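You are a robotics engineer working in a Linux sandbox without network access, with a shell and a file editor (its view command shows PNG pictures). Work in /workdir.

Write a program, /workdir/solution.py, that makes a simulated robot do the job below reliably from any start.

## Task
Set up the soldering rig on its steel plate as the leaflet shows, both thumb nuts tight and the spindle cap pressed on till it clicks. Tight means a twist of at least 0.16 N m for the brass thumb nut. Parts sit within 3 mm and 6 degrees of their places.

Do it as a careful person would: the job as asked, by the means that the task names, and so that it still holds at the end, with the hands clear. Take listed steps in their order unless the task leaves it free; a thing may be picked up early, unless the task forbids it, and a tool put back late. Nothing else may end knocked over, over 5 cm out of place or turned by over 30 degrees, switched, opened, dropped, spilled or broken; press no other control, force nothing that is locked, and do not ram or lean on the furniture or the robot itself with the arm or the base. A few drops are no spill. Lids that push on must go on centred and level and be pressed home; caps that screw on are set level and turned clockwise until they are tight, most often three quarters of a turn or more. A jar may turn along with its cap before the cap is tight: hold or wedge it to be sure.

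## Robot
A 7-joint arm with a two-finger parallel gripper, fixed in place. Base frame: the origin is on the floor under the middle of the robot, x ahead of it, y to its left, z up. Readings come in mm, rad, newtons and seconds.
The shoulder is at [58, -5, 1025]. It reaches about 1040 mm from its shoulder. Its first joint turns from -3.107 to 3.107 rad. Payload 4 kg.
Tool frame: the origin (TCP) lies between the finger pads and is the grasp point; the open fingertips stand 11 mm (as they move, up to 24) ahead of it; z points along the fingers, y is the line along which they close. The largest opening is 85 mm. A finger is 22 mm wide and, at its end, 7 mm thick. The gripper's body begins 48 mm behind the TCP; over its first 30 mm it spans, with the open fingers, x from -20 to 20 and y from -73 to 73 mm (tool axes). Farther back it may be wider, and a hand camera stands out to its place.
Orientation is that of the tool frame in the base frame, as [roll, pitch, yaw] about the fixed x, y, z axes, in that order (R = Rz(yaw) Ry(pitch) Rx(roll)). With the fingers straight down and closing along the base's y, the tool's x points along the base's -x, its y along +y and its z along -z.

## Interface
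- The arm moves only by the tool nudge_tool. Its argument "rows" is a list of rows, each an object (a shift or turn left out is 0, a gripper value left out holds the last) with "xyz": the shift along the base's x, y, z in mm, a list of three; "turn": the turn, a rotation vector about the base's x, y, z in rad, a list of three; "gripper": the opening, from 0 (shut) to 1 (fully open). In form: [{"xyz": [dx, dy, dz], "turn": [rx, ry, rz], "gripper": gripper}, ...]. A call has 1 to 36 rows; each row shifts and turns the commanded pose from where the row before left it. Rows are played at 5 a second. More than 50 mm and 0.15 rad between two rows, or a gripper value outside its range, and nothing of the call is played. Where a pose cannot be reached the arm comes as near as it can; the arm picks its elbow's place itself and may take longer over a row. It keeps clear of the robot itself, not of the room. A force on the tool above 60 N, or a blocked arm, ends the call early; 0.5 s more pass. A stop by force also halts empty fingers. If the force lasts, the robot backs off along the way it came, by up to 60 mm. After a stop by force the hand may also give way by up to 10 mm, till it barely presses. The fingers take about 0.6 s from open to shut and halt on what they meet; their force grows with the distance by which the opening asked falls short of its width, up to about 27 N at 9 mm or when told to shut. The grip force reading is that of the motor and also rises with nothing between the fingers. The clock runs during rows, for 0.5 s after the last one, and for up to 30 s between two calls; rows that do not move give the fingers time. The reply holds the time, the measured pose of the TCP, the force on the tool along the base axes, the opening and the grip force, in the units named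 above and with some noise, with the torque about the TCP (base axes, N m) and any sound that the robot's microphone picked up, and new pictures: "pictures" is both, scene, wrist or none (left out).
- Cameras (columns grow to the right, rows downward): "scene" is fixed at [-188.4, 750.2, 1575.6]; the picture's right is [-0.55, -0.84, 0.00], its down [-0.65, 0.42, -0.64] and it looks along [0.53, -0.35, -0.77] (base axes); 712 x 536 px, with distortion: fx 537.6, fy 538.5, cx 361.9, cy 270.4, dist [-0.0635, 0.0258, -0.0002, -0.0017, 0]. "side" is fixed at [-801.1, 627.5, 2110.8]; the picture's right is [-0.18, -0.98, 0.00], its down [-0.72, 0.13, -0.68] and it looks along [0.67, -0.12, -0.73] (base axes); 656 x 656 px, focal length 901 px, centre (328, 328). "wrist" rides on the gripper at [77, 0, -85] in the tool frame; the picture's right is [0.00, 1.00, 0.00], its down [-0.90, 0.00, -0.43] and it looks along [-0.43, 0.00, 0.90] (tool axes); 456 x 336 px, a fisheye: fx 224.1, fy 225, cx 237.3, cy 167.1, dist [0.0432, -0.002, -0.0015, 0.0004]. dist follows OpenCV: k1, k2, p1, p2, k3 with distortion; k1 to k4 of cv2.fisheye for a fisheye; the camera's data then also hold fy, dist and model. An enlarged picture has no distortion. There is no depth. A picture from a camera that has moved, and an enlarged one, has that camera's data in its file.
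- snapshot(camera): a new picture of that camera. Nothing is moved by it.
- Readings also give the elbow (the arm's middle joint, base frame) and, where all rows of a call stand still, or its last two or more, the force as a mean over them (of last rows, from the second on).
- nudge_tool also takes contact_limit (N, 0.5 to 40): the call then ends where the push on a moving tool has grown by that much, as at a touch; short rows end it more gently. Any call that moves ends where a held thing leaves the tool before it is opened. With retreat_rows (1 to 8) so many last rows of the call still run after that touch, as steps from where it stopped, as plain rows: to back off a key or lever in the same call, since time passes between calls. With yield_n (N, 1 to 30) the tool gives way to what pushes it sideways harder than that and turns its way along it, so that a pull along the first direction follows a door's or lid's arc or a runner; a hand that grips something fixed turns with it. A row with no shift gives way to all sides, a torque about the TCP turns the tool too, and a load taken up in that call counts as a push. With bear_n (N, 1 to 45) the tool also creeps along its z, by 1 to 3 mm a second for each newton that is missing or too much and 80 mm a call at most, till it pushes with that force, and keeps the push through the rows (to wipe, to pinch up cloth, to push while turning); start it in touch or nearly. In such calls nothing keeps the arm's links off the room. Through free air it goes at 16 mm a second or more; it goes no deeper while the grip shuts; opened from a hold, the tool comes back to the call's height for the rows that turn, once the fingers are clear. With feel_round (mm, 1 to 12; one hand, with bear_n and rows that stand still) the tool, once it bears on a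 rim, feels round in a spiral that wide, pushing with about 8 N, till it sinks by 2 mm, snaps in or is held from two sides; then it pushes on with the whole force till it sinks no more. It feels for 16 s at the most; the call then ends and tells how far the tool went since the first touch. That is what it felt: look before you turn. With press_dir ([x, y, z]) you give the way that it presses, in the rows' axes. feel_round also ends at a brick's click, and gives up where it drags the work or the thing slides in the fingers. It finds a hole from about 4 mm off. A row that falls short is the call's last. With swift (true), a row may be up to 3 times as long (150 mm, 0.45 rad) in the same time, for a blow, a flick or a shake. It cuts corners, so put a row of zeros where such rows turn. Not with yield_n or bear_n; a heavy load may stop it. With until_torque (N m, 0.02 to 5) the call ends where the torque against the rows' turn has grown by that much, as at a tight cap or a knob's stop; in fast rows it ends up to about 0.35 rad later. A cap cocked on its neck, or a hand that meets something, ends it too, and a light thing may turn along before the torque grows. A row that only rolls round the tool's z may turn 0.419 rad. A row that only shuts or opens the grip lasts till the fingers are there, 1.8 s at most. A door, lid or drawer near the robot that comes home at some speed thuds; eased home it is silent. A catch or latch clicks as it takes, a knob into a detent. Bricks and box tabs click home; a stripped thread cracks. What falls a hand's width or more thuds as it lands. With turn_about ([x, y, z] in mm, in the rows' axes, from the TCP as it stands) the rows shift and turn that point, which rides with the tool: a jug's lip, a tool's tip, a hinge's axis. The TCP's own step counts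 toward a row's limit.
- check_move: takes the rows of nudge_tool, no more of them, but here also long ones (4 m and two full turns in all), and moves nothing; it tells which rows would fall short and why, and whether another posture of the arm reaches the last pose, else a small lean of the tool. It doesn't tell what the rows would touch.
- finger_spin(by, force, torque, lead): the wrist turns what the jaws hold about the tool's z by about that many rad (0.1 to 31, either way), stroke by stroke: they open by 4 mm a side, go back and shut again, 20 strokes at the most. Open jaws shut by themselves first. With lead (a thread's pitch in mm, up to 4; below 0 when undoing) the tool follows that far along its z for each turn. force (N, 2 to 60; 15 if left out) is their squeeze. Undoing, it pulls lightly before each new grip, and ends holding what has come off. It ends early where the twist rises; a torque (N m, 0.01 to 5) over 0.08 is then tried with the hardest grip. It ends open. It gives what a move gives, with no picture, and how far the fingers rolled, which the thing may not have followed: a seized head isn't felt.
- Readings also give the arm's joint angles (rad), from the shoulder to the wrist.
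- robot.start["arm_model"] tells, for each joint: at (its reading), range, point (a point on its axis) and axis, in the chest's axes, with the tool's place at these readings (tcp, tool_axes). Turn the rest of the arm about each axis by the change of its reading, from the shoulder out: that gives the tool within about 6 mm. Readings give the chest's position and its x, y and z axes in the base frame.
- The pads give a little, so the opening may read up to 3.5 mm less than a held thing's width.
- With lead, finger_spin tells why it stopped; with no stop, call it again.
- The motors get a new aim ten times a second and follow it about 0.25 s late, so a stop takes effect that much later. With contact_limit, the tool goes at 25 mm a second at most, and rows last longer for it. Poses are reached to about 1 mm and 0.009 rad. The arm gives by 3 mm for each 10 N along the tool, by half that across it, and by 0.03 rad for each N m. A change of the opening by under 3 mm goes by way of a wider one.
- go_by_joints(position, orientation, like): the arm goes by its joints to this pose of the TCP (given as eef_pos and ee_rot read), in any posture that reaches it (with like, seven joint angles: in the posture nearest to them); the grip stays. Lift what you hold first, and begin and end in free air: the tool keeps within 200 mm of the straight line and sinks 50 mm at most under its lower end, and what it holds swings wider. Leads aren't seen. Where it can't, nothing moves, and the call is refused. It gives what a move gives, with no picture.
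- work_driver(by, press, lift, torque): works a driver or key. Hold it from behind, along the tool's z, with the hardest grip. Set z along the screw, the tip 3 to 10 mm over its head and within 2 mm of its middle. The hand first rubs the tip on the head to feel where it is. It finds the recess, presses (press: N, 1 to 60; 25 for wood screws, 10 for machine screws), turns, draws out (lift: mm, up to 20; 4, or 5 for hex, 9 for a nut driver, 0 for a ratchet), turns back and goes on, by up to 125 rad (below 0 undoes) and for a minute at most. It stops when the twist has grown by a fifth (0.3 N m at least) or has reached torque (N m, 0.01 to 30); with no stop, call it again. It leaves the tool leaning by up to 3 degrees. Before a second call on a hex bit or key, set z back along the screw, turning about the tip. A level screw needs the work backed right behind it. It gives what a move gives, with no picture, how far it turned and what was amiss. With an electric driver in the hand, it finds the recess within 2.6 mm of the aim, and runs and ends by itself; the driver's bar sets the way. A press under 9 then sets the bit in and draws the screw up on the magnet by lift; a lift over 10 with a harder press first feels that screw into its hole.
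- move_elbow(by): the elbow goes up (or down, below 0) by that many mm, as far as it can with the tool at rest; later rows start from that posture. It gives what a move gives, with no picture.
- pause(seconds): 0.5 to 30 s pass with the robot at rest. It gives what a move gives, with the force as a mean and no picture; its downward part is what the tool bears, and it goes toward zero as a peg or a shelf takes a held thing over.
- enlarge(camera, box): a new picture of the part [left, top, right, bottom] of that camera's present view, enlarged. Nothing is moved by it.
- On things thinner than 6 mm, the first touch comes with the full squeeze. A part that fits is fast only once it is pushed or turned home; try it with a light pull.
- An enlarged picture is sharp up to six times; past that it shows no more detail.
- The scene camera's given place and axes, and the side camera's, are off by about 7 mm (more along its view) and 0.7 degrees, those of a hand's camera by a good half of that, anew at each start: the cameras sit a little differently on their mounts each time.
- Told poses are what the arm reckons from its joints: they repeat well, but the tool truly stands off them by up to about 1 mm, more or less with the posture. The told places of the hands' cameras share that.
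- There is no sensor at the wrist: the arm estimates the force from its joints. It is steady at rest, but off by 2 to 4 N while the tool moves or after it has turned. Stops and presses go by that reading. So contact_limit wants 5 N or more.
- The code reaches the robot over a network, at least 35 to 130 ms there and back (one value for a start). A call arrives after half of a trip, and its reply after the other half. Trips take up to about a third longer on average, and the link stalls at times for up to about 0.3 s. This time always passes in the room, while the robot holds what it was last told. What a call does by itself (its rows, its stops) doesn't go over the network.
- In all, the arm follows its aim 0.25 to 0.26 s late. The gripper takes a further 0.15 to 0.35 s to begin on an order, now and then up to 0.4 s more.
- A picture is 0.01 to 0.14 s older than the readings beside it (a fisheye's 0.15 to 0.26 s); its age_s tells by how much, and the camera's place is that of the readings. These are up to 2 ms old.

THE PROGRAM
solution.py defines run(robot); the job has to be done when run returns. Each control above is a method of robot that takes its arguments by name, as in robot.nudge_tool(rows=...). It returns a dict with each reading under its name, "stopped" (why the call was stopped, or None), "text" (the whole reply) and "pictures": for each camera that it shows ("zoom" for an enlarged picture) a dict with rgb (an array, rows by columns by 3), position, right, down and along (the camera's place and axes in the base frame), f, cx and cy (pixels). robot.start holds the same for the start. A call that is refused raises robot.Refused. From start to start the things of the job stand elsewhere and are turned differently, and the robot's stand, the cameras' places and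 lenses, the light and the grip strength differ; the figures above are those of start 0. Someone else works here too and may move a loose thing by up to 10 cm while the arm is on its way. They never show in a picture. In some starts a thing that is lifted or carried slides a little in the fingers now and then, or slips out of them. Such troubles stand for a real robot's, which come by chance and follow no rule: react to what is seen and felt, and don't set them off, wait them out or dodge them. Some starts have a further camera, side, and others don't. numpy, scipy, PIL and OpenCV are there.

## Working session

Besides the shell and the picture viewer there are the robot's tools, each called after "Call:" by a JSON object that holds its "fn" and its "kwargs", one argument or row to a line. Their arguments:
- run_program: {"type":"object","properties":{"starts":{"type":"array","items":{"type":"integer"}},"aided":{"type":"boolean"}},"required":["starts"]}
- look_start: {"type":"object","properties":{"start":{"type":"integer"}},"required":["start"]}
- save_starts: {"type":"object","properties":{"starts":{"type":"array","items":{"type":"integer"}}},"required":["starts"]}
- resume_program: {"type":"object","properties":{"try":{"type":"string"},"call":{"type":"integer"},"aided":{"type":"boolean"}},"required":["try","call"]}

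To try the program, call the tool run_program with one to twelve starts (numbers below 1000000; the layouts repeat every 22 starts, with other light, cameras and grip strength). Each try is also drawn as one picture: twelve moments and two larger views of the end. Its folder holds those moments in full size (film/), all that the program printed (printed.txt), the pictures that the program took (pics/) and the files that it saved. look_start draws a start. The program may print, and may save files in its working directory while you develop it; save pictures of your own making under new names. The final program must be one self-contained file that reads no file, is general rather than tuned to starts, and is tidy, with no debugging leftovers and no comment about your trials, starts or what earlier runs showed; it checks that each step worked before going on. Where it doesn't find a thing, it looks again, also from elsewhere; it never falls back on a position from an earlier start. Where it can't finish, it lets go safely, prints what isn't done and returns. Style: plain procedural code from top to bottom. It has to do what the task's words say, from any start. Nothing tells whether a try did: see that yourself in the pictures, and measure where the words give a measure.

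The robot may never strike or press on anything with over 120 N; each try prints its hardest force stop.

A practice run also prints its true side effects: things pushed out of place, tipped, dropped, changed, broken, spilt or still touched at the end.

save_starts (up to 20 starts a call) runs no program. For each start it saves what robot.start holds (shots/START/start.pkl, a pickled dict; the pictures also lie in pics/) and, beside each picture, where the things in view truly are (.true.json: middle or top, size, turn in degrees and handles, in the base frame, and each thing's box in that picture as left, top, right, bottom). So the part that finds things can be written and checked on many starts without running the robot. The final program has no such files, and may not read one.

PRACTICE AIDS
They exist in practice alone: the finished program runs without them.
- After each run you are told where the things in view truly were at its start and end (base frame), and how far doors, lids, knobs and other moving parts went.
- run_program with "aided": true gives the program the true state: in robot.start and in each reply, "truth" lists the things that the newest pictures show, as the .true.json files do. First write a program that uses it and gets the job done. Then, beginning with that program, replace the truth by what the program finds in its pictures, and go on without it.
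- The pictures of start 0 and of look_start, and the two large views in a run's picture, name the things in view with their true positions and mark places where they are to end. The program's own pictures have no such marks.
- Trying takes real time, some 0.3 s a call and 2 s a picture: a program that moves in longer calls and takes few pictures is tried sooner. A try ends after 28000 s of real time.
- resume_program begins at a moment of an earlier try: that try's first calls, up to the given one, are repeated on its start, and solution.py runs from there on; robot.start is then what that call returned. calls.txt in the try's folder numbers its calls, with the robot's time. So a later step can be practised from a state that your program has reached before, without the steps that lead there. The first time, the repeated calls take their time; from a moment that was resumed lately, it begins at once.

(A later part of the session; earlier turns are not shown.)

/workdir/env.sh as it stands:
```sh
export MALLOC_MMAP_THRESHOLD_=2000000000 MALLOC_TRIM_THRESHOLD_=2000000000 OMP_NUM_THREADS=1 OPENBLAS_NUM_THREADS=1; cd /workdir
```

View /workdir/runs/036_start123/film.png

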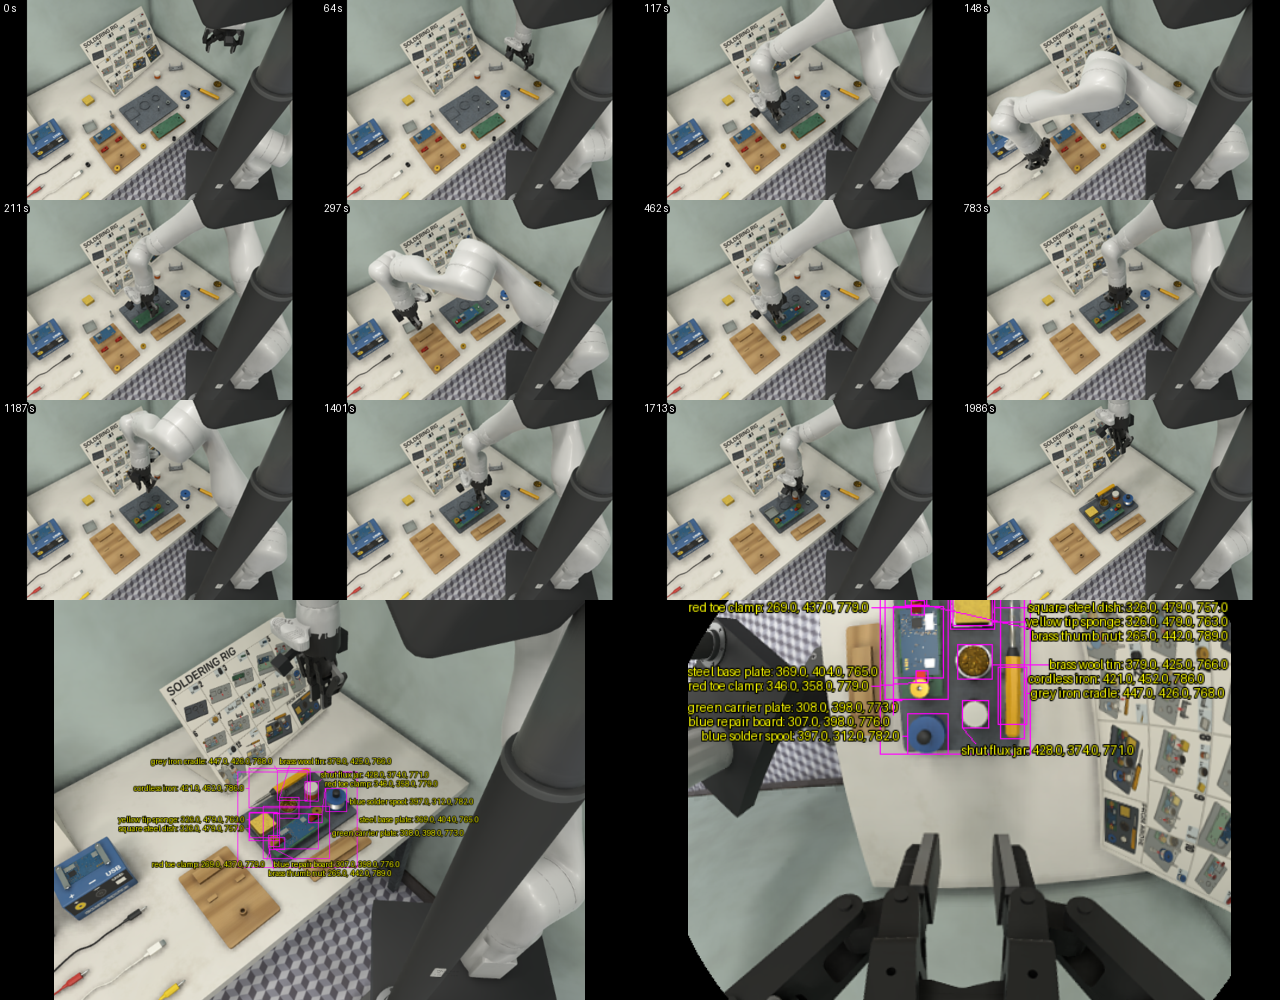

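```bash
cd /workdir; sed -n 1560,1868p solution.py
```

```text
def disturb(thing):
    """Mark a thing as one that may now lie in any way."""
    thing["disturbed"] = True
    thing.pop("checked", None)
    thing.pop("seated", None)


def grip(robot, thing, plan, hand):
    """Go down to a thing and grip it; for a thin one, as deep as what it lies on allows. Tells whether it is held."""
    above, deepest = now["hand"], SITES[thing["name"]][0][3]
    spare = np.clip(lowest(inv(plan["held"]), plan["width"]) - deepest, 0, 3) * (deepest < 0)
    play(robot, straight(above, moved(hand, (0, 0, above[2, 3] - hand[2, 3] - 15))), rest=1)
    play(robot, straight(now["hand"], moved(hand, (0, 0, -spare)), 3), contact_limit=8)
    if now["hand"][2, 3] < hand[2, 3] + 2.5:
        play(robot, [dict(gripper=0)], rest=2)
        if -4.5 < now["width"] - plan["width"] < 2.5:
            shift = (inv(now["hand"]) @ hand @ plan["held"] - plan["held"])[:3, 3] * [1, 0, 1]
            thing.update(held=moved(plan["held"], shift), gripped=moved(plan["held"], shift), width=now["width"])
            return True
        set_opening(robot, plan["width"] + 2 * plan["gap"])
    lift(robot, above[2, 3] - now["hand"][2, 3])
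    disturb(thing)
    thing["blocked"].append(hand)
    return False


def in_fingers(thing):
    return now["width"] > thing["width"] - 4


def still_held(robot, thing):
    """Check that a thing is still in the hand, and find how it lies there: as gripped, slid down, or turned."""
    play(robot, [], rest=2)
    if not in_fingers(thing):
        print(f"The {thing['name']} has slipped out of the fingers.")
        now["fallen"][thing["name"]] = middle_of(thing)
        forget(thing)
        return False
    view = look_at(robot, thing, 10)
    thing["pose"] = gripped = now["hand"] @ thing["gripped"]
    share = fit_up_or_down(view, thing, -np.arange(1.5, 9), 0.05, (0.5, 0.1, 0.25, 0.005, 0.02, 0.005), now["hand"])
    if share < 0.62:
        straight_pose, thing["pose"] = thing["pose"], gripped
        refine([view], [thing], (5, 0.1, 5, 0.005, 0.3, 0.005), (6, 4, 3) + FINE, now["hand"])
        if borne_out(view, thing) < share + 0.2:
            thing["pose"] = straight_pose
    thing["held"] = inv(now["hand"]) @ thing["pose"]
    return True


def carry(robot, thing, goal):
    """Take a held thing to a pose. Tells whether it is still in the hand."""
    for _ in range(3):
        travel(robot, goal @ inv(thing["held"]))
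        if not still_held(robot, thing):
            return False
        if close_to(thing["pose"], goal, 3, 0.05):
            break
    return True


def find_rig(robot, spot):
    """Find the plate and what stands on it anew, from where the hand is. Tells whether it is there."""
    view = look(robot, spot + ring(100, 100, 100, 0))
    before = things[0]["pose"]
    level = flat(*before[:2, 3], TABLE, yaw_of(before)) @ inv(before)
    for thing in rig():
        thing["pose"] = level @ thing["pose"]
    refine([view], rig(), (2, 2, 0.5, 0.001, 0.001, 0.003), FINE)
    return rig_support([view]) > 0.25


def lower(robot, thing, goal, depth):
    """Bring a held thing from above to a pose, by feel for the last part. Tells whether it went in."""
    hand = goal @ inv(thing["held"])
    slide = np.clip((hand - goal @ inv(thing["gripped"]))[2, 3], 0, 9)
    near_enough = 3.5 if thing["name"] in ("board", "sponge") else 1.5
    for rise in (depth + 6, depth + 2.5):
        play(robot, straight(now["hand"], moved(hand, (0, 0, rise))), rest=1)
    play(robot, straight(now["hand"], moved(hand, (0, 0, -1.5 - slide)), 2.5), contact_limit=9)
    short, before = now["hand"][2, 3] - hand[2, 3], np.inf
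    while near_enough < short < before - 1.5 and in_fingers(thing):
        play(robot, [], rest=10, bear_n=10, feel_round=2.5, press_dir=[0, 0, -1])
        short, before = now["hand"][2, 3] - hand[2, 3], short
    return in_fingers(thing) and short < max(near_enough, min(depth - 2.5, 5))


def let_go(robot, thing):
    set_opening(robot, thing["width"] + 7)
    del thing["held"]
    lift(robot, top_of(thing) - lowest(now["hand"], now["width"]) + 25)


def set_aside(robot, thing, goal=None):
    """Put a held thing down on a free spot of the table."""
    if goal is None:
        spot = free_spot(thing)
        turn = np.eye(4) if lean_of(thing["pose"]) < 0.2 else thing["pose"]
        goals = lying_at(thing["name"], spot, turn)
        _, goal = way_to_put(goals, thing["held"], thing["width"], clearance_near(spot, thing))
    if carry(robot, thing, moved(goal, (0, 0, 20))):
        hand = goal @ inv(thing["held"])
        play(robot, straight(now["hand"], moved(hand, (0, 0, 8))), rest=1)
        play(robot, straight(now["hand"], moved(hand, (0, 0, -1)), 1.5), contact_limit=6)
        let_go(robot, thing)
        thing["pose"] = moved(goal, (0, 0, TABLE - apply(goal, SHAPES[thing["name"]]["corners"])[:, 2].min()))
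        thing["set aside"] = True


# ---------------------------------------------------------------- the job

# The leaflet's steps: the part, what it goes on, its seat there, and from how high above that it is guided.
STEPS = [("spacer", "plate", flat(*STUDS[0], 10), 41), ("spacer", "plate", flat(*STUDS[1], 10), 41),
         ("carrier", "plate", flat(-38, -48, 28), 23),
         ("board", "carrier", flat(0, 0, 5.8), 4),
         ("clamp", "plate", flat(*STUDS[0], 33.8), 17), ("clamp", "plate", flat(*STUDS[1], 33.8, np.pi), 17),
         ("nut", "plate", flat(*STUDS[0], 42.6), 4), ("nut", "plate", flat(*STUDS[1], 42.6), 4),
         ("cradle", "plate", flat(38, 72, 10), 8), ("dish", "plate", flat(-84, 22, 10), 4),
         ("jar", "plate", flat(62, 22, 10), 7), ("tin", "plate", flat(-8, 22, 10), 7),
         ("sponge", "plate", flat(-84, 22, 13.3), 10),
         ("spindle", "plate", flat(86, -44, 14.1), 11),
         ("spool", "spindle", flat(0, 0, 13.4), 41),
         ("cap", "spindle", flat(0, 0, 46.1), 5),
         ("iron", "plate", flat(2.8, 72, 35.9, np.pi), 12)]


def spin_tight(robot):
    """Run a held nut down its stud with an upright hand, then try it a little harder. Tells whether it is tight."""
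    turned = 0
    for _ in range(6):
        reply = note(robot.finger_spin(by=20, lead=1, torque=0.24, force=15))
        turned += reply["fingers rolled"]
        if reply["stopped"] and (turned > 35 or reply["fingers rolled"] < 5):
            note(robot.finger_spin(by=4, torque=0.29, force=15))
            return True
    return False


def stroke_tight(robot, thing):
    """Run a held nut down its stud with a leaning hand, in strokes about the stud, until the fingers slip on it.

    Tells whether it is tight, as shown by the twist that lets go whenever the fingers open.
    """
    axis, hand = flat(*thing["pose"][:2, 3], 0), now["hand"]
    hands = np.array([axis @ flat(0, 0, 0, 0.08 * k) @ inv(axis) @ hand for k in range(14, -15, -1)])
    blocked = np.r_[True, trouble(hands, thing["width"], 4, clearance_near(hand[:3, 3], thing)) > 4, True]
    hands = hands[min(14 - np.argmax(blocked[14::-1]), 12):max(15 + np.argmax(blocked[16:]), 17)]
    turned, twists = 0.0, []
    while turned < 95:
        first = np.argmin([norm(turn_between(now["hand"], T)) for T in hands])
        sunk = np.minimum(turned + 0.08 * np.arange(len(hands) - first), 32) / (2 * np.pi)
        play(robot, rows_along([moved(T, (0, 0, -depth)) for T, depth in zip(hands[first:], sunk)]), rest=4)
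        turned += 0.08 * (len(sunk) - 1)
        twist = now["torque"][2]
        set_opening(robot, thing["width"] + 8)
        twists.append(twist - now["torque"][2])
        if turned > 64 and np.mean(twists[-9:]) > 0.035:
            return True
        play(robot, rows_along([now["hand"], *(moved(T, (0, 0, -sunk[-1])) for T in hands[-2::-1])]), rest=1)
        play(robot, straight(now["hand"], moved(hands[0], (0, 0, -sunk[-1]))), rest=1)
        play(robot, [dict(gripper=0)], rest=1)
    return False


def tighten(robot, thing):
    return spin_tight(robot) if now["hand"][2, 2] < -np.cos(0.05) else stroke_tight(robot, thing)


def press_home(robot):
    """Press the held cap down until it clicks. Tells whether it did."""
    for limit in (15, 22, 30):
        if "snap" not in now["heard"]:
            play(robot, straight(now["hand"], moved(now["hand"], (0, 0, -7 - 0.5 * limit)), 1), contact_limit=limit)
    return "snap" in now["heard"]


def sits_right(robot, thing):
    """Look at a thing that was just put on its seat. Tells whether it is there."""
    find_rig(robot, thing["pose"][:3, 3])
    before, view = thing["pose"], look_at(robot, thing, 10)
    spread = 1, 1, 0.3, 0.01, 0.01, 0.03 * (SYMMETRY[thing["name"]] > 0)
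    fit_up_or_down(view, thing, np.arange(4, 13, 1.5), 0.12, spread)
    level = moved(before, (thing["pose"] - before)[:3, 3] * [1, 1, 0], turn_between(before, thing["pose"]) * [0, 0, 1])
    fit_aslant([view], thing)
    seen = agreement([view], thing) > 0.07 and close_to(before, thing["pose"], 3, 0.06)
    if seen:
        thing["pose"] = level
    return seen


def fix(robot, thing, target):
    """Tighten or press home a held thing that is on its seat, let go of it and check it. Tells whether all is well."""
    now["heard"] = ""
    name = thing["name"]
    fast = tighten(robot, thing) if name == "nut" else press_home(robot) if name == "cap" else True
    let_go(robot, thing)
    thing.update(pose=min(alike(name, target), key=lambda T: norm(turn_between(T, thing["pose"]))), seated=True)
    if sits_right(robot, thing) and fast:
        return True
    print(f"The {name} may not sit right; it is looked at again.")
    disturb(thing)
    return False


def mount(robot, thing, base, seat, depth):
    """Take a held thing to its seat on a base and fix it there. Tells whether that worked."""
    name = thing["name"]
    for _ in range(3):
        goals = alike(name, moved(base["pose"] @ seat, (0, 0, DROPS.get(name, 0))))
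        cost, goal = way_to_put(goals, thing["held"], thing["width"], clearance_near(goals[0, :3, 3], thing), slack=2)
        if cost > 1.4 * HOPELESS:
            break
        relative = inv(base["pose"]) @ goal
        if not carry(robot, thing, moved(goal, (0, 0, depth + 12))):
            return False
        if not find_rig(robot, goal[:3, 3]):
            look_round(robot)
            continue
        if lower(robot, thing, base["pose"] @ relative, depth):
            return fix(robot, thing, base["pose"] @ seat)
        lift(robot, depth + 12)
    set_aside(robot, thing)
    return False


def on_seat(thing, target, height):
    """Whether a thing stands on its seat, or at most so high above it."""
    offset = (thing["pose"] - target)[:3, 3]
    return (norm(offset[:2]) < 2.5 and -3 < offset[2] < height
            and min(norm(turn_between(T, thing["pose"])) for T in alike(thing["name"], target)) < 0.07)


def do_step(robot, name, base_name, seat, depth):
    """Carry out one step of the leaflet, trying anew where something goes wrong. Tells whether it is done."""
    base = next(thing for thing in rig() if thing["name"] == base_name)
    if base_name == "carrier":
        base["pose"] = min(alike("carrier", base["pose"]), key=lambda T: norm(turn_between(T, things[0]["pose"])))
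    searches = lifts = 0
    for _ in range(24):
        target = base["pose"] @ seat
        choice = [thing for thing in loose() if thing["name"] == name]
        if searches > 6 or lifts > 6:
            break
        if not choice or (name in missing() and searches < lifts):
            print(f"The {name} is not where it was; the table is searched.")
            searches += 1
            look_round(robot, [dict(name=name, pose=target)] if lifts else [])
            continue
        thing = min(choice, key=lambda thing: lean_of(thing["pose"]) - 9 * (norm((thing["pose"] - target)[:2, 3]) < 20))
        if thing["disturbed"] and "checked" not in thing:
            check(robot, thing)
            continue
        if name not in ("nut", "cap") and "checked" in thing and on_seat(thing, target, 2):
            thing["seated"] = True
            return True
        before, plan = thing["pose"], plan_move(thing, target)
        if plan["cost"] > HOPELESS:
            if check(robot, thing):
                refute(thing)
            continue
        set_opening(robot, plan["width"] + 2 * plan["gap"])
        rise = top_of(thing) - lowest(plan["hand"], plan["width"]) + 20
        hover = moved(plan["hand"], (0, 0, rise))
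        if not inspect(robot, thing, hover):
            thing["blocked"] += [hover] * (not close_to(now["hand"], hover, 6, 0.05))
            continue
        started = name in ("nut", "cap") and on_seat(thing, target, 6)
        if not grip(robot, thing, plan, thing["pose"] @ inv(before) @ plan["hand"]):
            continue
        if started:
            if fix(robot, thing, target):
                return True
            continue
        lift(robot, rise)
        lifts += 1
        if still_held(robot, thing):
            if not plan["direct"]:
                set_aside(robot, thing, plan["goal"])
            elif mount(robot, thing, base, seat, depth):
                return True
    return False


def stand_clear(robot):
    """Put down whatever is still in the hand, and take the hand up and away."""
    for thing in things:
        if "held" in thing:
            depth = corners_of(thing)[:, 2].min() - TABLE + 2
            play(robot, straight(now["hand"], moved(now["hand"], (0, 0, -depth)), 4), contact_limit=7)
            let_go(robot, thing)
    if "room" in now:
        travel(robot, stance(now["bearing"], 520, SURVEY_HEIGHT, -np.pi / 2))


def run(robot):
    done = 0
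    note(robot.start)
    try:
        if get_bearings(robot):
            take_stock(robot)
            while done < len(STEPS) and do_step(robot, *STEPS[done]):
                print(f"Step {done + 1}: the {STEPS[done][0]} is in place.")
                done += 1
    except Exception as error:
        print("Cannot go on:", error)
    if done < len(STEPS):
        print("Not done:", ", ".join(step[0] for step in STEPS[done:]))
    with suppress(robot.Refused):
        stand_clear(robot)
```

```bash
cd /workdir; for s in 112 115 118 119 121 122 123 125 126 128; do echo $s $(ls runs/036_start$s/pics/*.png | wc -l) $(ls runs/036_start$s/pics/*.png | tail -4 | xargs -n1 basename) spins: $(grep finger_spin runs/036_start$s/calls.txt | awk '{printf "%s ", $1}'); done; sed -n 300,430p runs/036_start123/calls.txt | awk '{printf "%s:%s:%s ", $1,$2,$4}'
```

```text
112 146 763_zoom.png 764_zoom.png 770_zoom.png 771_zoom.png spins: 448 449 450 451
115 169 597_zoom.png 598_zoom.png 604_zoom.png 605_zoom.png spins: 282 283 284 285 312 313 314 315
118 141 526_zoom.png 527_zoom.png 533_zoom.png 534_zoom.png spins: 214 215 216 217 244 245 246 247
119 162 594_zoom.png 595_zoom.png 601_zoom.png 602_zoom.png spins: 235 236 237 238 309 310 311 312
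121 176 648_zoom.png 649_zoom.png 655_zoom.png 656_zoom.png spins: 233 234 235 236 305 306 307 308
122 144 540_zoom.png 541_zoom.png 547_zoom.png 548_zoom.png spins: 220 221 222 223 249 250 251 252
123 199 713_zoom.png 714_zoom.png 720_zoom.png 721_zoom.png spins: 272 273 274 275 310 311 312 313 314 315 353 354 355 419 420 421 422
125 167 608_zoom.png 609_zoom.png 615_zoom.png 616_zoom.png spins: 266 267 268 269 296 297 298 299
126 145 555_zoom.png 556_zoom.png 562_zoom.png 563_zoom.png spins: 214 215 216 217 244 245 246 247
128 143 532_zoom.png 533_zoom.png 539_zoom.png 540_zoom.png spins: 218 219 220 221 248 249 250 251
300:727.2:enlarge 301:729.2:nudge_tool 302:733.8:nudge_tool 303:735.1:nudge_tool 304:736.1:nudge_tool 305:736.2:enlarge 306:736.5:enlarge 307:738.2:nudge_tool 308:739.2:nudge_tool 309:740.6:nudge_tool 310:782.5:finger_spin 311:844.3:finger_spin 312:914.8:finger_spin 313:985.0:finger_spin 314:1055.5:finger_spin 315:1127.4:finger_spin 316:1129.0:nudge_tool 317:1130.7:nudge_tool 318:1130.8:enlarge 319:1131.8:enlarge 320:1135.6:nudge_tool 321:1136.7:nudge_tool 322:1138.5:nudge_tool 323:1152.5:go_by_joints 324:1154.3:nudge_tool 325:1155.6:nudge_tool 326:1155.7:enlarge 327:1156.9:nudge_tool 328:1158.1:nudge_tool 329:1158.2:enlarge 330:1159.5:enlarge 331:1180.1:nudge_tool 332:1187.0:nudge_tool 333:1188.3:nudge_tool 334:1188.4:enlarge 335:1189.6:nudge_tool 336:1190.9:nudge_tool 337:1191.0:enlarge 338:1192.4:enlarge 339:1212.6:nudge_tool 340:1214.5:nudge_tool 341:1216.1:nudge_tool 342:1217.7:nudge_tool 343:1218.8:nudge_tool 344:1218.9:enlarge 345:1226.8:nudge_tool 346:1228.0:nudge_tool 347:1229.0:nudge_tool 348:1229.2:enlarge 349:1229.6:enlarge 350:1231.3:nudge_tool 351:1232.3:nudge_tool 352:1233.8:nudge_tool 353:1258.4:finger_spin 354:1274.0:finger_spin 355:1276.2:finger_spin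 356:1277.8:nudge_tool 357:1279.4:nudge_tool 358:1279.5:enlarge 359:1280.7:enlarge 360:1282.9:nudge_tool 361:1284.1:nudge_tool 362:1284.3:enlarge 363:1285.7:nudge_tool 364:1286.9:nudge_tool 365:1287.0:enlarge 366:1288.1:enlarge 367:1303.6:nudge_tool 368:1304.8:nudge_tool 369:1305.0:enlarge 370:1306.1:nudge_tool 371:1307.4:nudge_tool 372:1307.5:enlarge 373:1309.1:enlarge 374:1325.0:nudge_tool 375:1329.0:nudge_tool 376:1330.2:nudge_tool 377:1330.4:enlarge 378:1331.8:nudge_tool 379:1333.0:nudge_tool 380:1333.2:enlarge 381:1334.4:enlarge 382:1350.0:nudge_tool 383:1352.4:nudge_tool 384:1354.4:nudge_tool 385:1356.3:nudge_tool 386:1357.3:nudge_tool 387:1357.5:enlarge 388:1365.0:nudge_tool 389:1366.3:nudge_tool 390:1367.3:nudge_tool 391:1367.4:enlarge 392:1368.6:nudge_tool 393:1370.7:nudge_tool 394:1372.6:nudge_tool 395:1374.2:nudge_tool 396:1376.4:nudge_tool 397:1379.0:nudge_tool 398:1380.2:nudge_tool 399:1380.4:enlarge 400:1381.7:nudge_tool 401:1382.9:nudge_tool 402:1383.0:enlarge 403:1385.0:nudge_tool 404:1386.7:nudge_tool 405:1388.3:nudge_tool 406:1389.9:nudge_tool 407:1391.0:nudge_tool 408:1391.1:enlarge 409:1393.5:nudge_tool 410:1401.3:nudge_tool 411:1402.7:nudge_tool 412:1403.9:nudge_tool 413:1405.0:nudge_tool 414:1405.1:enlarge 415:1405.4:enlarge 416:1407.1:nudge_tool 417:1408.1:nudge_tool 418:1409.5:nudge_tool 419:1473.8:finger_spin 420:1544.0:finger_spin 421:1582.9:finger_spin 422:1594.2:finger_spin 423:1595.6:nudge_tool 424:1597.2:nudge_tool 425:1597.4:enlarge 426:1598.3:enlarge 427:1601.1:nudge_tool 428:1603.8:nudge_tool 429:1605.0:nudge_tool 430:1605.1:enlarge 
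```

```bash
cd /workdir; . ./env.sh; cat > /tmp/sheet36.py <<'E'
import glob,re,sys
from PIL import Image, ImageDraw
def sheet(items,out,w=320,h=240,cols=5):
    rows=(len(items)+cols-1)//cols
    S=Image.new('RGB',(cols*w,rows*h))
    for i,(p,l) in enumerate(items):
        im=Image.open(p).convert('RGB'); im.thumbnail((w,h))
        ImageDraw.Draw(im).text((3,3),l,fill=(255,255,0))
        S.paste(im,((i%cols)*w,(i//cols)*h))
    S.save(out)
ps=sorted(glob.glob('runs/036_start123/pics/*.png'))
print([p.split('/')[-1][:3] for p in ps if 315<int(p.split('/')[-1][:3])<480])
sel=[p for p in ps if 320<int(p.split('/')[-1][:3])<470]
sheet([(p,p.split('/')[-1]) for p in sel],'/tmp/s123.png',266,200,6)
it=[]
for s in (112,115,118,119,121,122,123,125,126,128):
    ps=sorted(glob.glob(f'runs/036_start{s}/pics/*.png'))
    it.append((ps[-2],f'{s} '+ps[-2].split('/')[-1]))
sheet(it,'/tmp/ends.png',400,320,4)
E
python3 /tmp/sheet36.py
```

```text
['316', '317', '320', '323', '324', '328', '331', '332', '339', '344', '345', '363', '364', '371', '374', '375', '380', '383', '384', '390', '394', '395', '405', '406', '409', '412', '413', '416', '419', '420', '425', '428', '429', '435', '439', '447', '450', '456', '463', '464', '475', '476']
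```

View /tmp/s123.png

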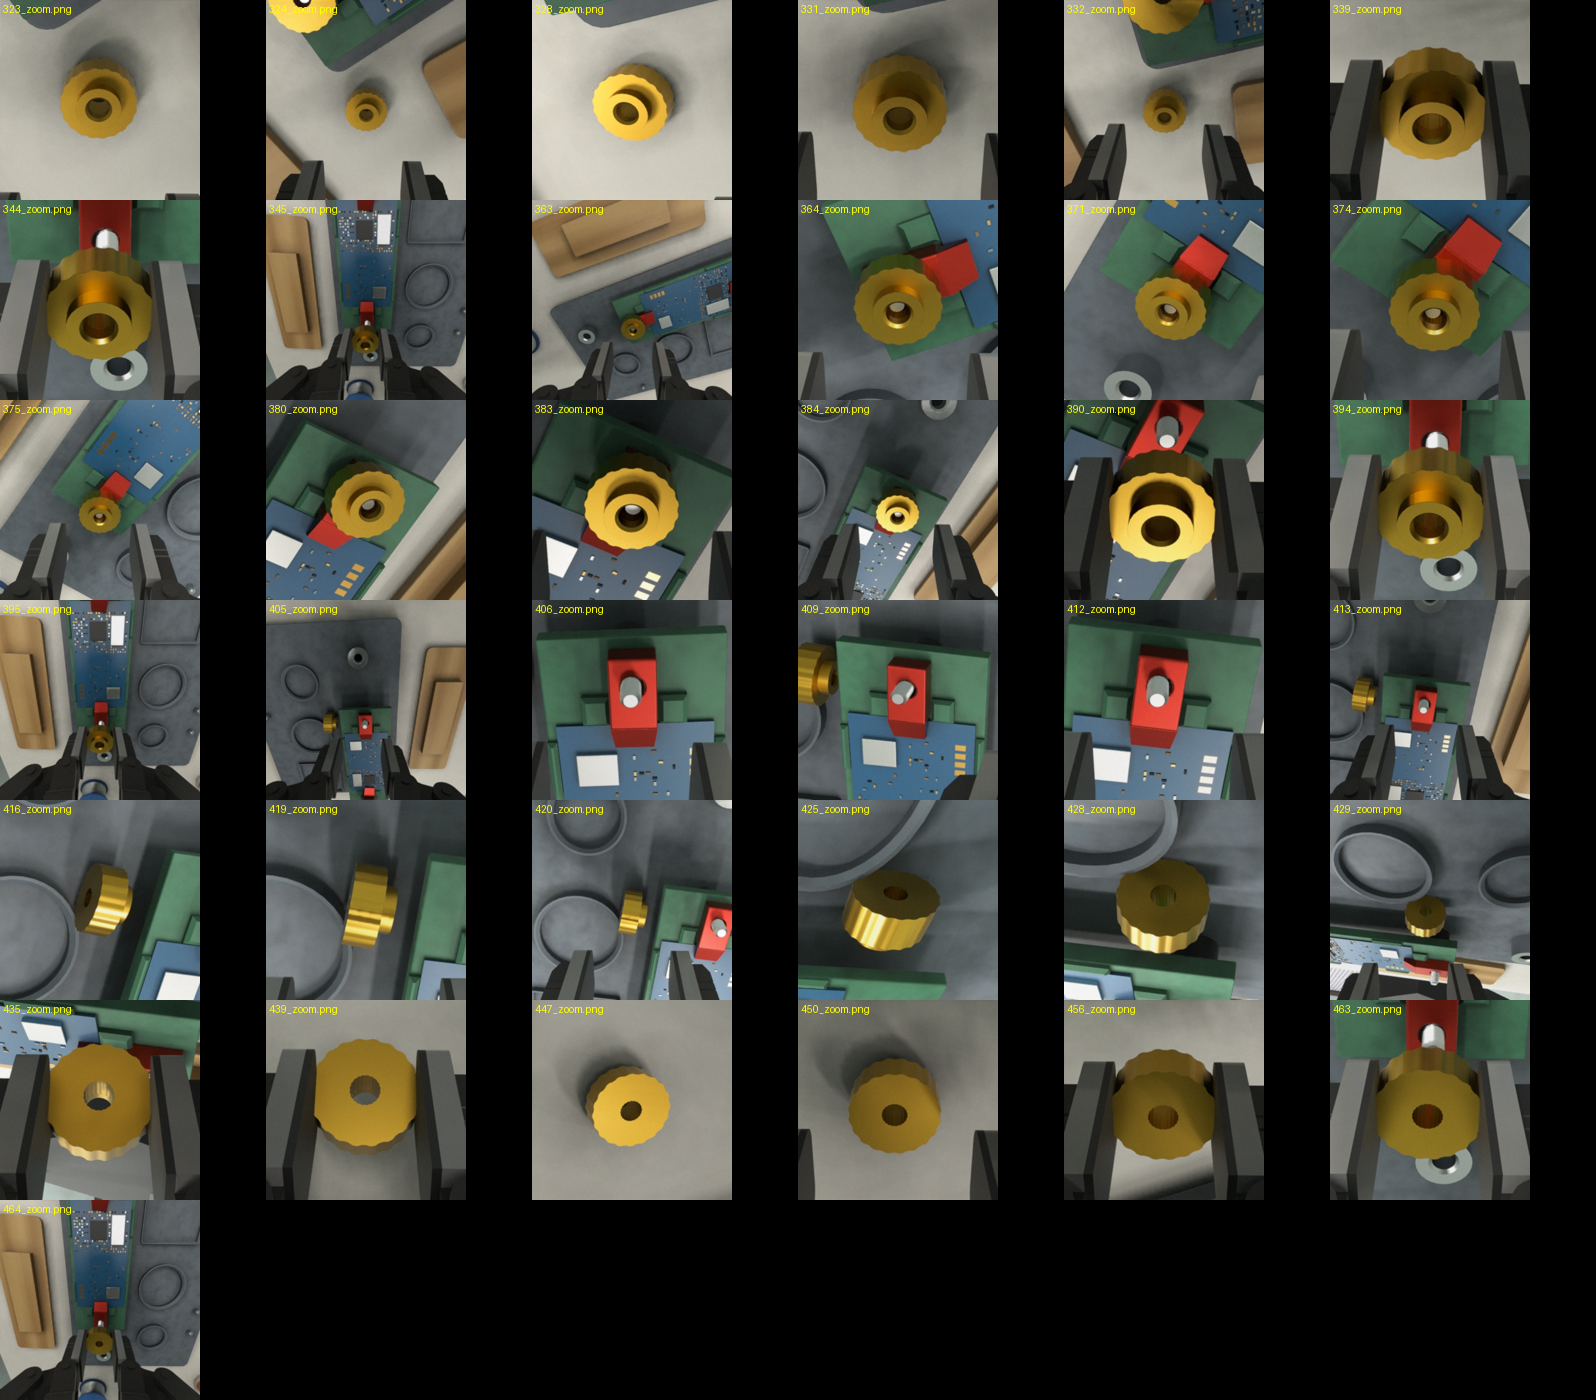

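View /tmp/ends.png

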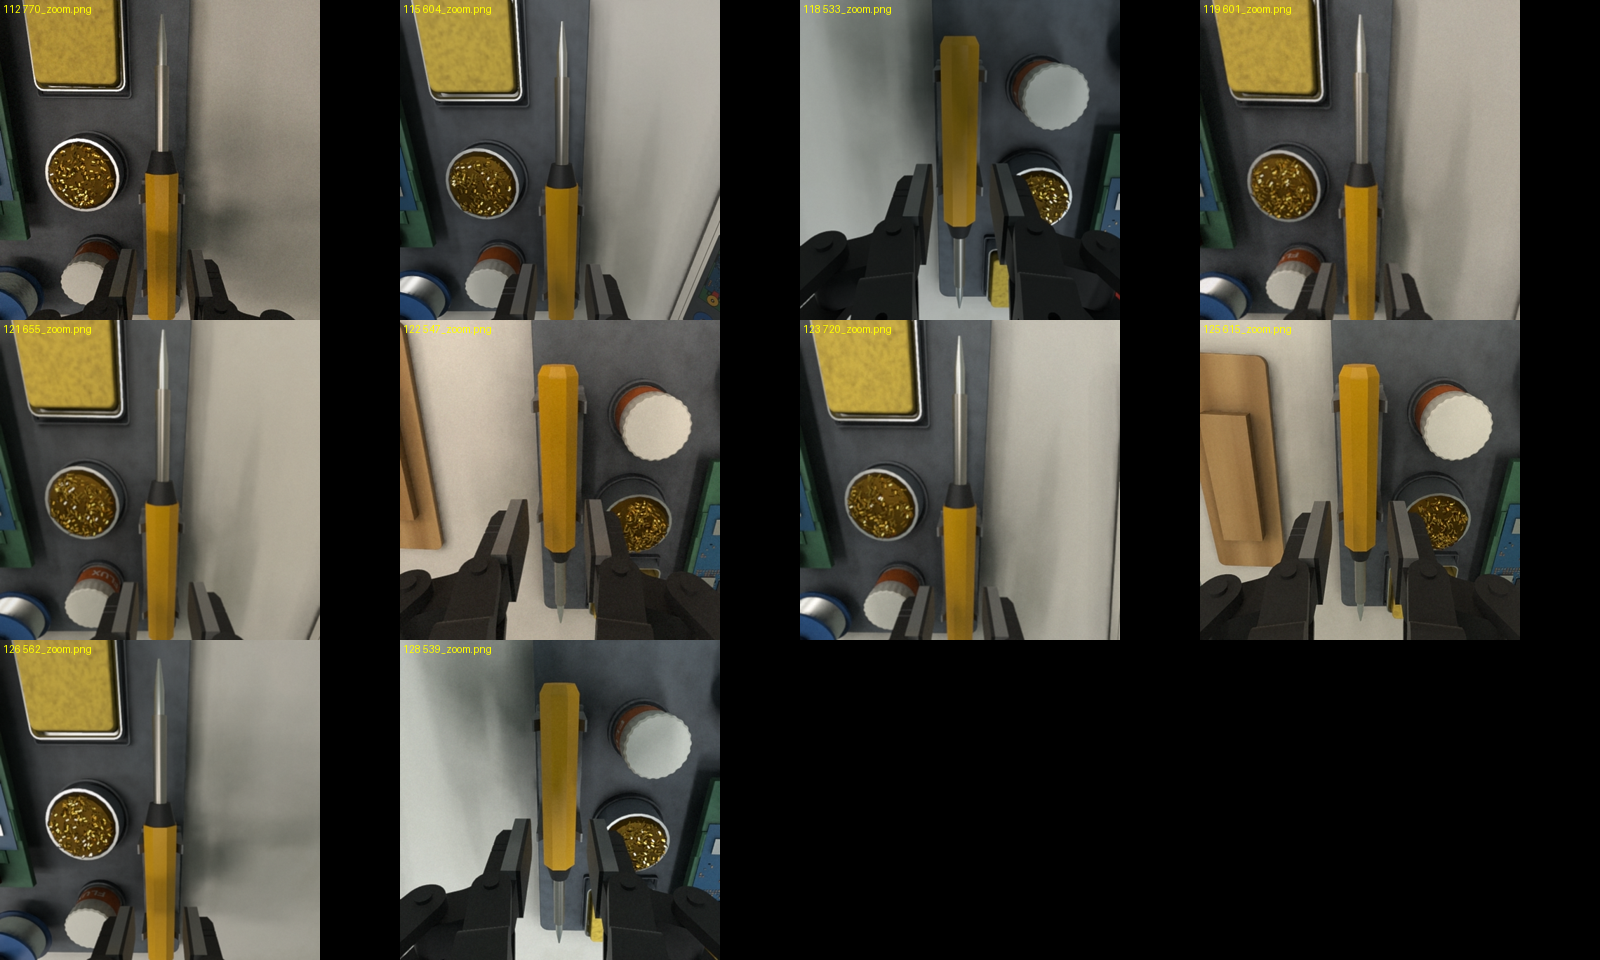

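```bash
cd /workdir; . ./env.sh; grep -n "REVERSIBLE\|\"nut\"" solution.py | cut -c1-200; sed -n 1175,1345p solution.py
```

```text
238:    "nut": lathe("brass brass brass brass brass any",
258:SYMMETRY = {"plate": 1, "spacer": 0, "carrier": 2, "board": 1, "clamp": 1, "nut": 0, "cradle": 2, "dish": 4, "jar": 0,
921:         "nut": [(0, 90, 24, 3, 12.7, 0)],
933:DROPS = {"board": 3.8, "sponge": 3.5, "nut": 4.8, "cap": 3.4}
938:REVERSIBLE = ("spacer", "spool", "sponge")
1020:    if thing["name"] in REVERSIBLE:
1083:    overturned, toppled = lean > 2 and name not in REVERSIBLE, abs(np.sin(lean)) > 0.7 and name in TIPS
1092:        if name == "nut" and not detour:
1173:KIT = ["spacer", "spacer", "carrier", "board", "clamp", "clamp", "nut", "nut", "cradle", "dish", "jar", "tin", "sponge",
1180:TIPS = {"spacer": (90,), "clamp": (90, 180, 270), "nut": (45, 90, 135, 180), "cradle": (90, 180), "dish": (140, 180),
1182:SMALL = ("nut", "spacer", "cap")
1676:         ("nut", "plate", flat(*STUDS[0], 42.6), 4), ("nut", "plate", flat(*STUDS[1], 42.6), 4),
1754:    fast = tighten(robot, thing) if name == "nut" else press_home(robot) if name == "cap" else True
1812:        if name not in ("nut", "cap") and "checked" in thing and on_seat(thing, target, 2):
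1826:        started = name in ("nut", "cap") and on_seat(thing, target, 6)
# Bearing from the middle of the work place (degrees), distance out, and tilt (degrees) of the hand for a survey.
STATIONS = [(-12, 460, -22), (-8, 600, 0), (8, 500, 0), (24, 600, 0), (40, 540, 0)]
# These parts wait on stands: their heights, and the colour round them.
STANDS = {"carrier": (14, "ground"), "board": (16, "wood"), "clamp": (13, "wood")}
# By how many degrees each part may lie tipped over.
TIPS = {"spacer": (90,), "clamp": (90, 180, 270), "nut": (45, 90, 135, 180), "cradle": (90, 180), "dish": (140, 180),
        "jar": (90, 180), "tin": (90, 180), "sponge": (90,), "spindle": (96, 180), "spool": (90,), "cap": (90, 180)}
SMALL = ("nut", "spacer", "cap")
SURVEY_HEIGHT = 1060.0
COARSE, FINE = (3, 2, 1.3, 0.9, 0.6, 0.5), (2, 1.3, 0.9, 0.6, 0.4, 0.3, 0.2)
ASIDES = (0, 6, -8, 25)
# Scores from which a place is worth a closer look, from which a part counts as seen, and from which it is beyond doubt.
WORTH_A_LOOK, PLAUSIBLE, SURE = 0.05, 0.11, 0.2


def survey(robot, aside):
    """Pictures of the whole work place from high above."""
    views = []
    for offset, out, tilt in STATIONS:
        way = now["bearing"] + np.radians(offset + aside)
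        goal = stance(way, out, SURVEY_HEIGHT, -np.pi / 2, np.radians(tilt))
        if "room" not in now and (now["joints"][1] < 0 or abs(now["joints"][2]) > 1.5):
            unfold(robot, goal)
        if "room" in now:
            travel(robot, goal)
        else:
            play(robot, rows_along(swing([stance_of(now["hand"]), stance_of(goal)], 45)), rest=2)
        left, right = (-20, -360) if tilt else (160, -140)
        for r in (330, 570, 810):
            corners = [(r + k, y, TABLE) for k in (-150, 150) for y in (left, right)]
            views.append(look(robot, apply(flat(*SHOULDER[:2], 0, way), corners)))
    return views


def look_at_fingers(robot):
    views = []
    for width in (49, 85):
        set_opening(robot, width)
        tip = fingertip(width)
        corners = itertools.product((-14, 14), (-width / 2 - 10, width / 2 + 10), (tip - 40, tip + 3))
        views.append(look(robot, apply(now["hand"], list(corners))))
    return views


def calibrate(finger_views, views=(), plate=None):
    """Find how the camera sits on the hand, from the finger pads and from the plate as seen from several places."""
    def mount(x):
        return pose(x[:3], x[3:6])

    def pad_seen(view, side, x):
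        return inv(CAMERA_MOUNT @ mount(x)) @ pad_pose(view["width"] + x[6], side)

    def plate_seen(view, x):
        return inv(view["told"] @ mount(x)) @ moved(plate["pose"], x[7:10], (0, 0, x[10]))

    terms = [(view, SHAPES["pad"], functools.partial(pad_seen, view, side), ())
             for view in finger_views for side in (1, -1)]
    terms += [(view, SHAPES["plate"], functools.partial(plate_seen, view), ()) for view in views]
    spread = np.array([5, 5, 5, 0.007, 0.007, 0.007, 0.15, 4, 4, 0.7, 0.02])
    x = fit(terms, spread, (6, 4, 3, 2, 1.5, 1, 0.7, 0.5, 0.3, 0.2))
    now["mount error"] = mount(x)
    if plate:
        plate["pose"] = moved(plate["pose"], x[7:10], (0, 0, x[10]))


def play_of(thing, shift):
    """How far a loose thing's pose may be off: one that stands upright or was seen closely keeps its lean."""
    if lean_of(thing["pose"]) <= 0.05:
        return shift, shift, 0.5, 0, 0, 0.1 * (SYMMETRY[thing["name"]] > 0)
    return (shift, shift, 1, 0.02, 0.02, 0.1) if "checked" in thing else (shift, shift, 3, 0.3, 0.3, 0.2)


def collar_at_rear(views, iron):
    """Whether the pictures show the iron's black collar at the end where its pose has the rear of the handle."""
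    black = np.zeros(2)
    for view, (end, first) in itertools.product(views, enumerate((8, -102))):
        spots = apply(iron["pose"], [(first + x, 0, 14.5) for x in range(0, 22, 2)])
        spots = spots[unhidden(apply(camera(view), spots), covers(view, things))]
        black[end] += read_off(view, np.zeros((1, 3)), spots, LAYER["black"])[0, 0]
    return black[1] > black[0] + 0.2


def score_of(views, thing):
    """A thing's agreement with the pictures. A small toppled part must also not be a piece of something else."""
    score = agreement(views, thing)
    if thing["name"] in SMALL and lean_of(thing["pose"]) > 0.2:
        score *= np.exp(-12 * max(spill(views, thing) - 0.06, 0))
    return score / 2 if thing["name"] == "iron" and collar_at_rear(views, thing) else score


def mind_hollow(views, dish):
    """Turn a dish's pose over if the pictures show its hollow on the other side."""
    def shown(T):
        shares, counts = np.transpose([
            support(view, SHAPES["hollow"], camera(view) @ T, [(SHAPES["dish"], camera(view) @ T)], 0.6)
            for view in views])
        return shares @ counts / (counts.sum() + 10)

    other = dish["pose"] @ upside_down("dish")
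    if shown(other) > shown(dish["pose"]) + 0.17:
        dish["pose"] = other


def both_ways(name, T):
    """A part's pose and, if its ends differ, that pose with the ends swapped."""
    centre = apply(T, main_colour(SHAPES[name])[1])
    return [T] + [pose(centre, (0, 0, np.pi)) @ pose(-centre) @ T] * (SYMMETRY[name] == 1)


def candidates(views, name, middle, radius, floors, tip=0):
    """Poses at which the pictures show a part, each with its score."""
    small = np.ptp(SHAPES[name]["corners"], axis=0)[:2].max() < 35
    found = []
    for T in guesses(views, name, turns_of(name, tip), middle, radius, floors, 6 if small and not tip else 3):
        for start in both_ways(name, T):
            thing = dict(name=name, pose=start)
            refine(views, [thing], play_of(thing, 3), (6, 4) * (name == "plate") + COARSE)
            if floors is HEAPS:
                fit_aslant(views, thing)
            if name == "dish":
                mind_hollow(views, thing)
            found.append(dict(thing, score=score_of(views, thing)))
    return found


def middle_of(thing):
    corners = SHAPES[thing["name"]]["corners"]
    return apply(thing["pose"], (corners.max(0) + corners.min(0)) / 2)


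def overlap(a, b):
    """Whether the middle of one thing lies within the other or, if they are of a kind, right above it."""
    def inside(one, other):
        corners = SHAPES[other["name"]]["corners"]
        spot = apply(inv(other["pose"]), middle_of(one))
        margin = 25 if one["name"] == other["name"] else -2 if "seated" in other else 5
        top = PLATE_TOP if other["name"] == "plate" else corners[:, 2].max() + margin
        return (spot > corners.min(0) - 5).all() and (spot < np.r_[corners.max(0)[:2] + 5, top]).all()
    return inside(a, b) or (b["name"] != "plate" and inside(b, a))


def missing():
    names = list(KIT)
    for thing in things[1:]:
        names.remove(thing["name"])
    return names


def loose():
    return [thing for thing in things[1:] if "seated" not in thing and "held" not in thing]


def rig():
    return things[:1] + [thing for thing in things if "seated" in thing]


def forget(thing):
    things[:] = [other for other in things if other is not thing]


def merit_of(thing):
    """A find's score, lessened where it is toppled or hemmed in by clutter."""
    merit = thing["score"] * (1 - 0.3 * (lean_of(thing["pose"]) > 0.2) - 0.2 * abs(np.sin(2 * lean_of(thing["pose"]))))
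    corners, ways = corners_of(thing), ring(1, 1, 1, 0)
    rim = corners[(ways @ corners.T).argmax(1)]
    halos = np.array([rim + 16 * ways, (rim + middle_of(thing)) / 2 + 22 * ways])
    merit *= np.mean(room_at("remoteness", *halos.T[:2]).min(1) < 10) ** 2
    if "first room" in now and room_at("first room", *middle_of(thing)[:2]) > max(corners[:, 2].min() - TABLE + 3, 0):
        merit *= 0.5
    return merit
```

```bash
cd /workdir; . ./env.sh; cat > /tmp/sheet37.py <<'E'
import glob
from PIL import Image, ImageDraw
exec(open('/tmp/sheet36.py').read().split("ps=sorted")[0])
import json
it=[]
for s in (112,115,118,119,121,122,123,125,126,128):
    F=Image.open(f'runs/036_start{s}/film.png').convert('RGB')
    ps=sorted(glob.glob(f'runs/036_start{s}/pics/*.png'))
    calls=[l.split() for l in open(f'runs/036_start{s}/calls.txt')]
    enl=[int(c[0]) for c in calls if c[-1]=='enlarge']
    spins=[int(c[0]) for c in calls if c[-1]=='finger_spin']
    print(s,len(enl),len(ps))
    off=len(ps)-len(enl)
    # second look after last spin
    k=[i for i,e in enumerate(enl) if e>spins[-1]][1]
    it.append((ps[k+off],f'{s} nut '+ps[k+off].split('/')[-1]))
    it.append((ps[-3],f'{s} '+ps[-3].split('/')[-1]))
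    # cap look
    it.append((ps[-9],f'{s} '+ps[-9].split('/')[-1]))
sheet(it,'/tmp/nc.png',260,260,6)
E
python3 /tmp/sheet37.py
```

```text
112 143 146
115 166 169
118 138 141
119 159 162
121 173 176
122 141 144
123 196 199
125 164 167
126 142 145
128 140 143
```

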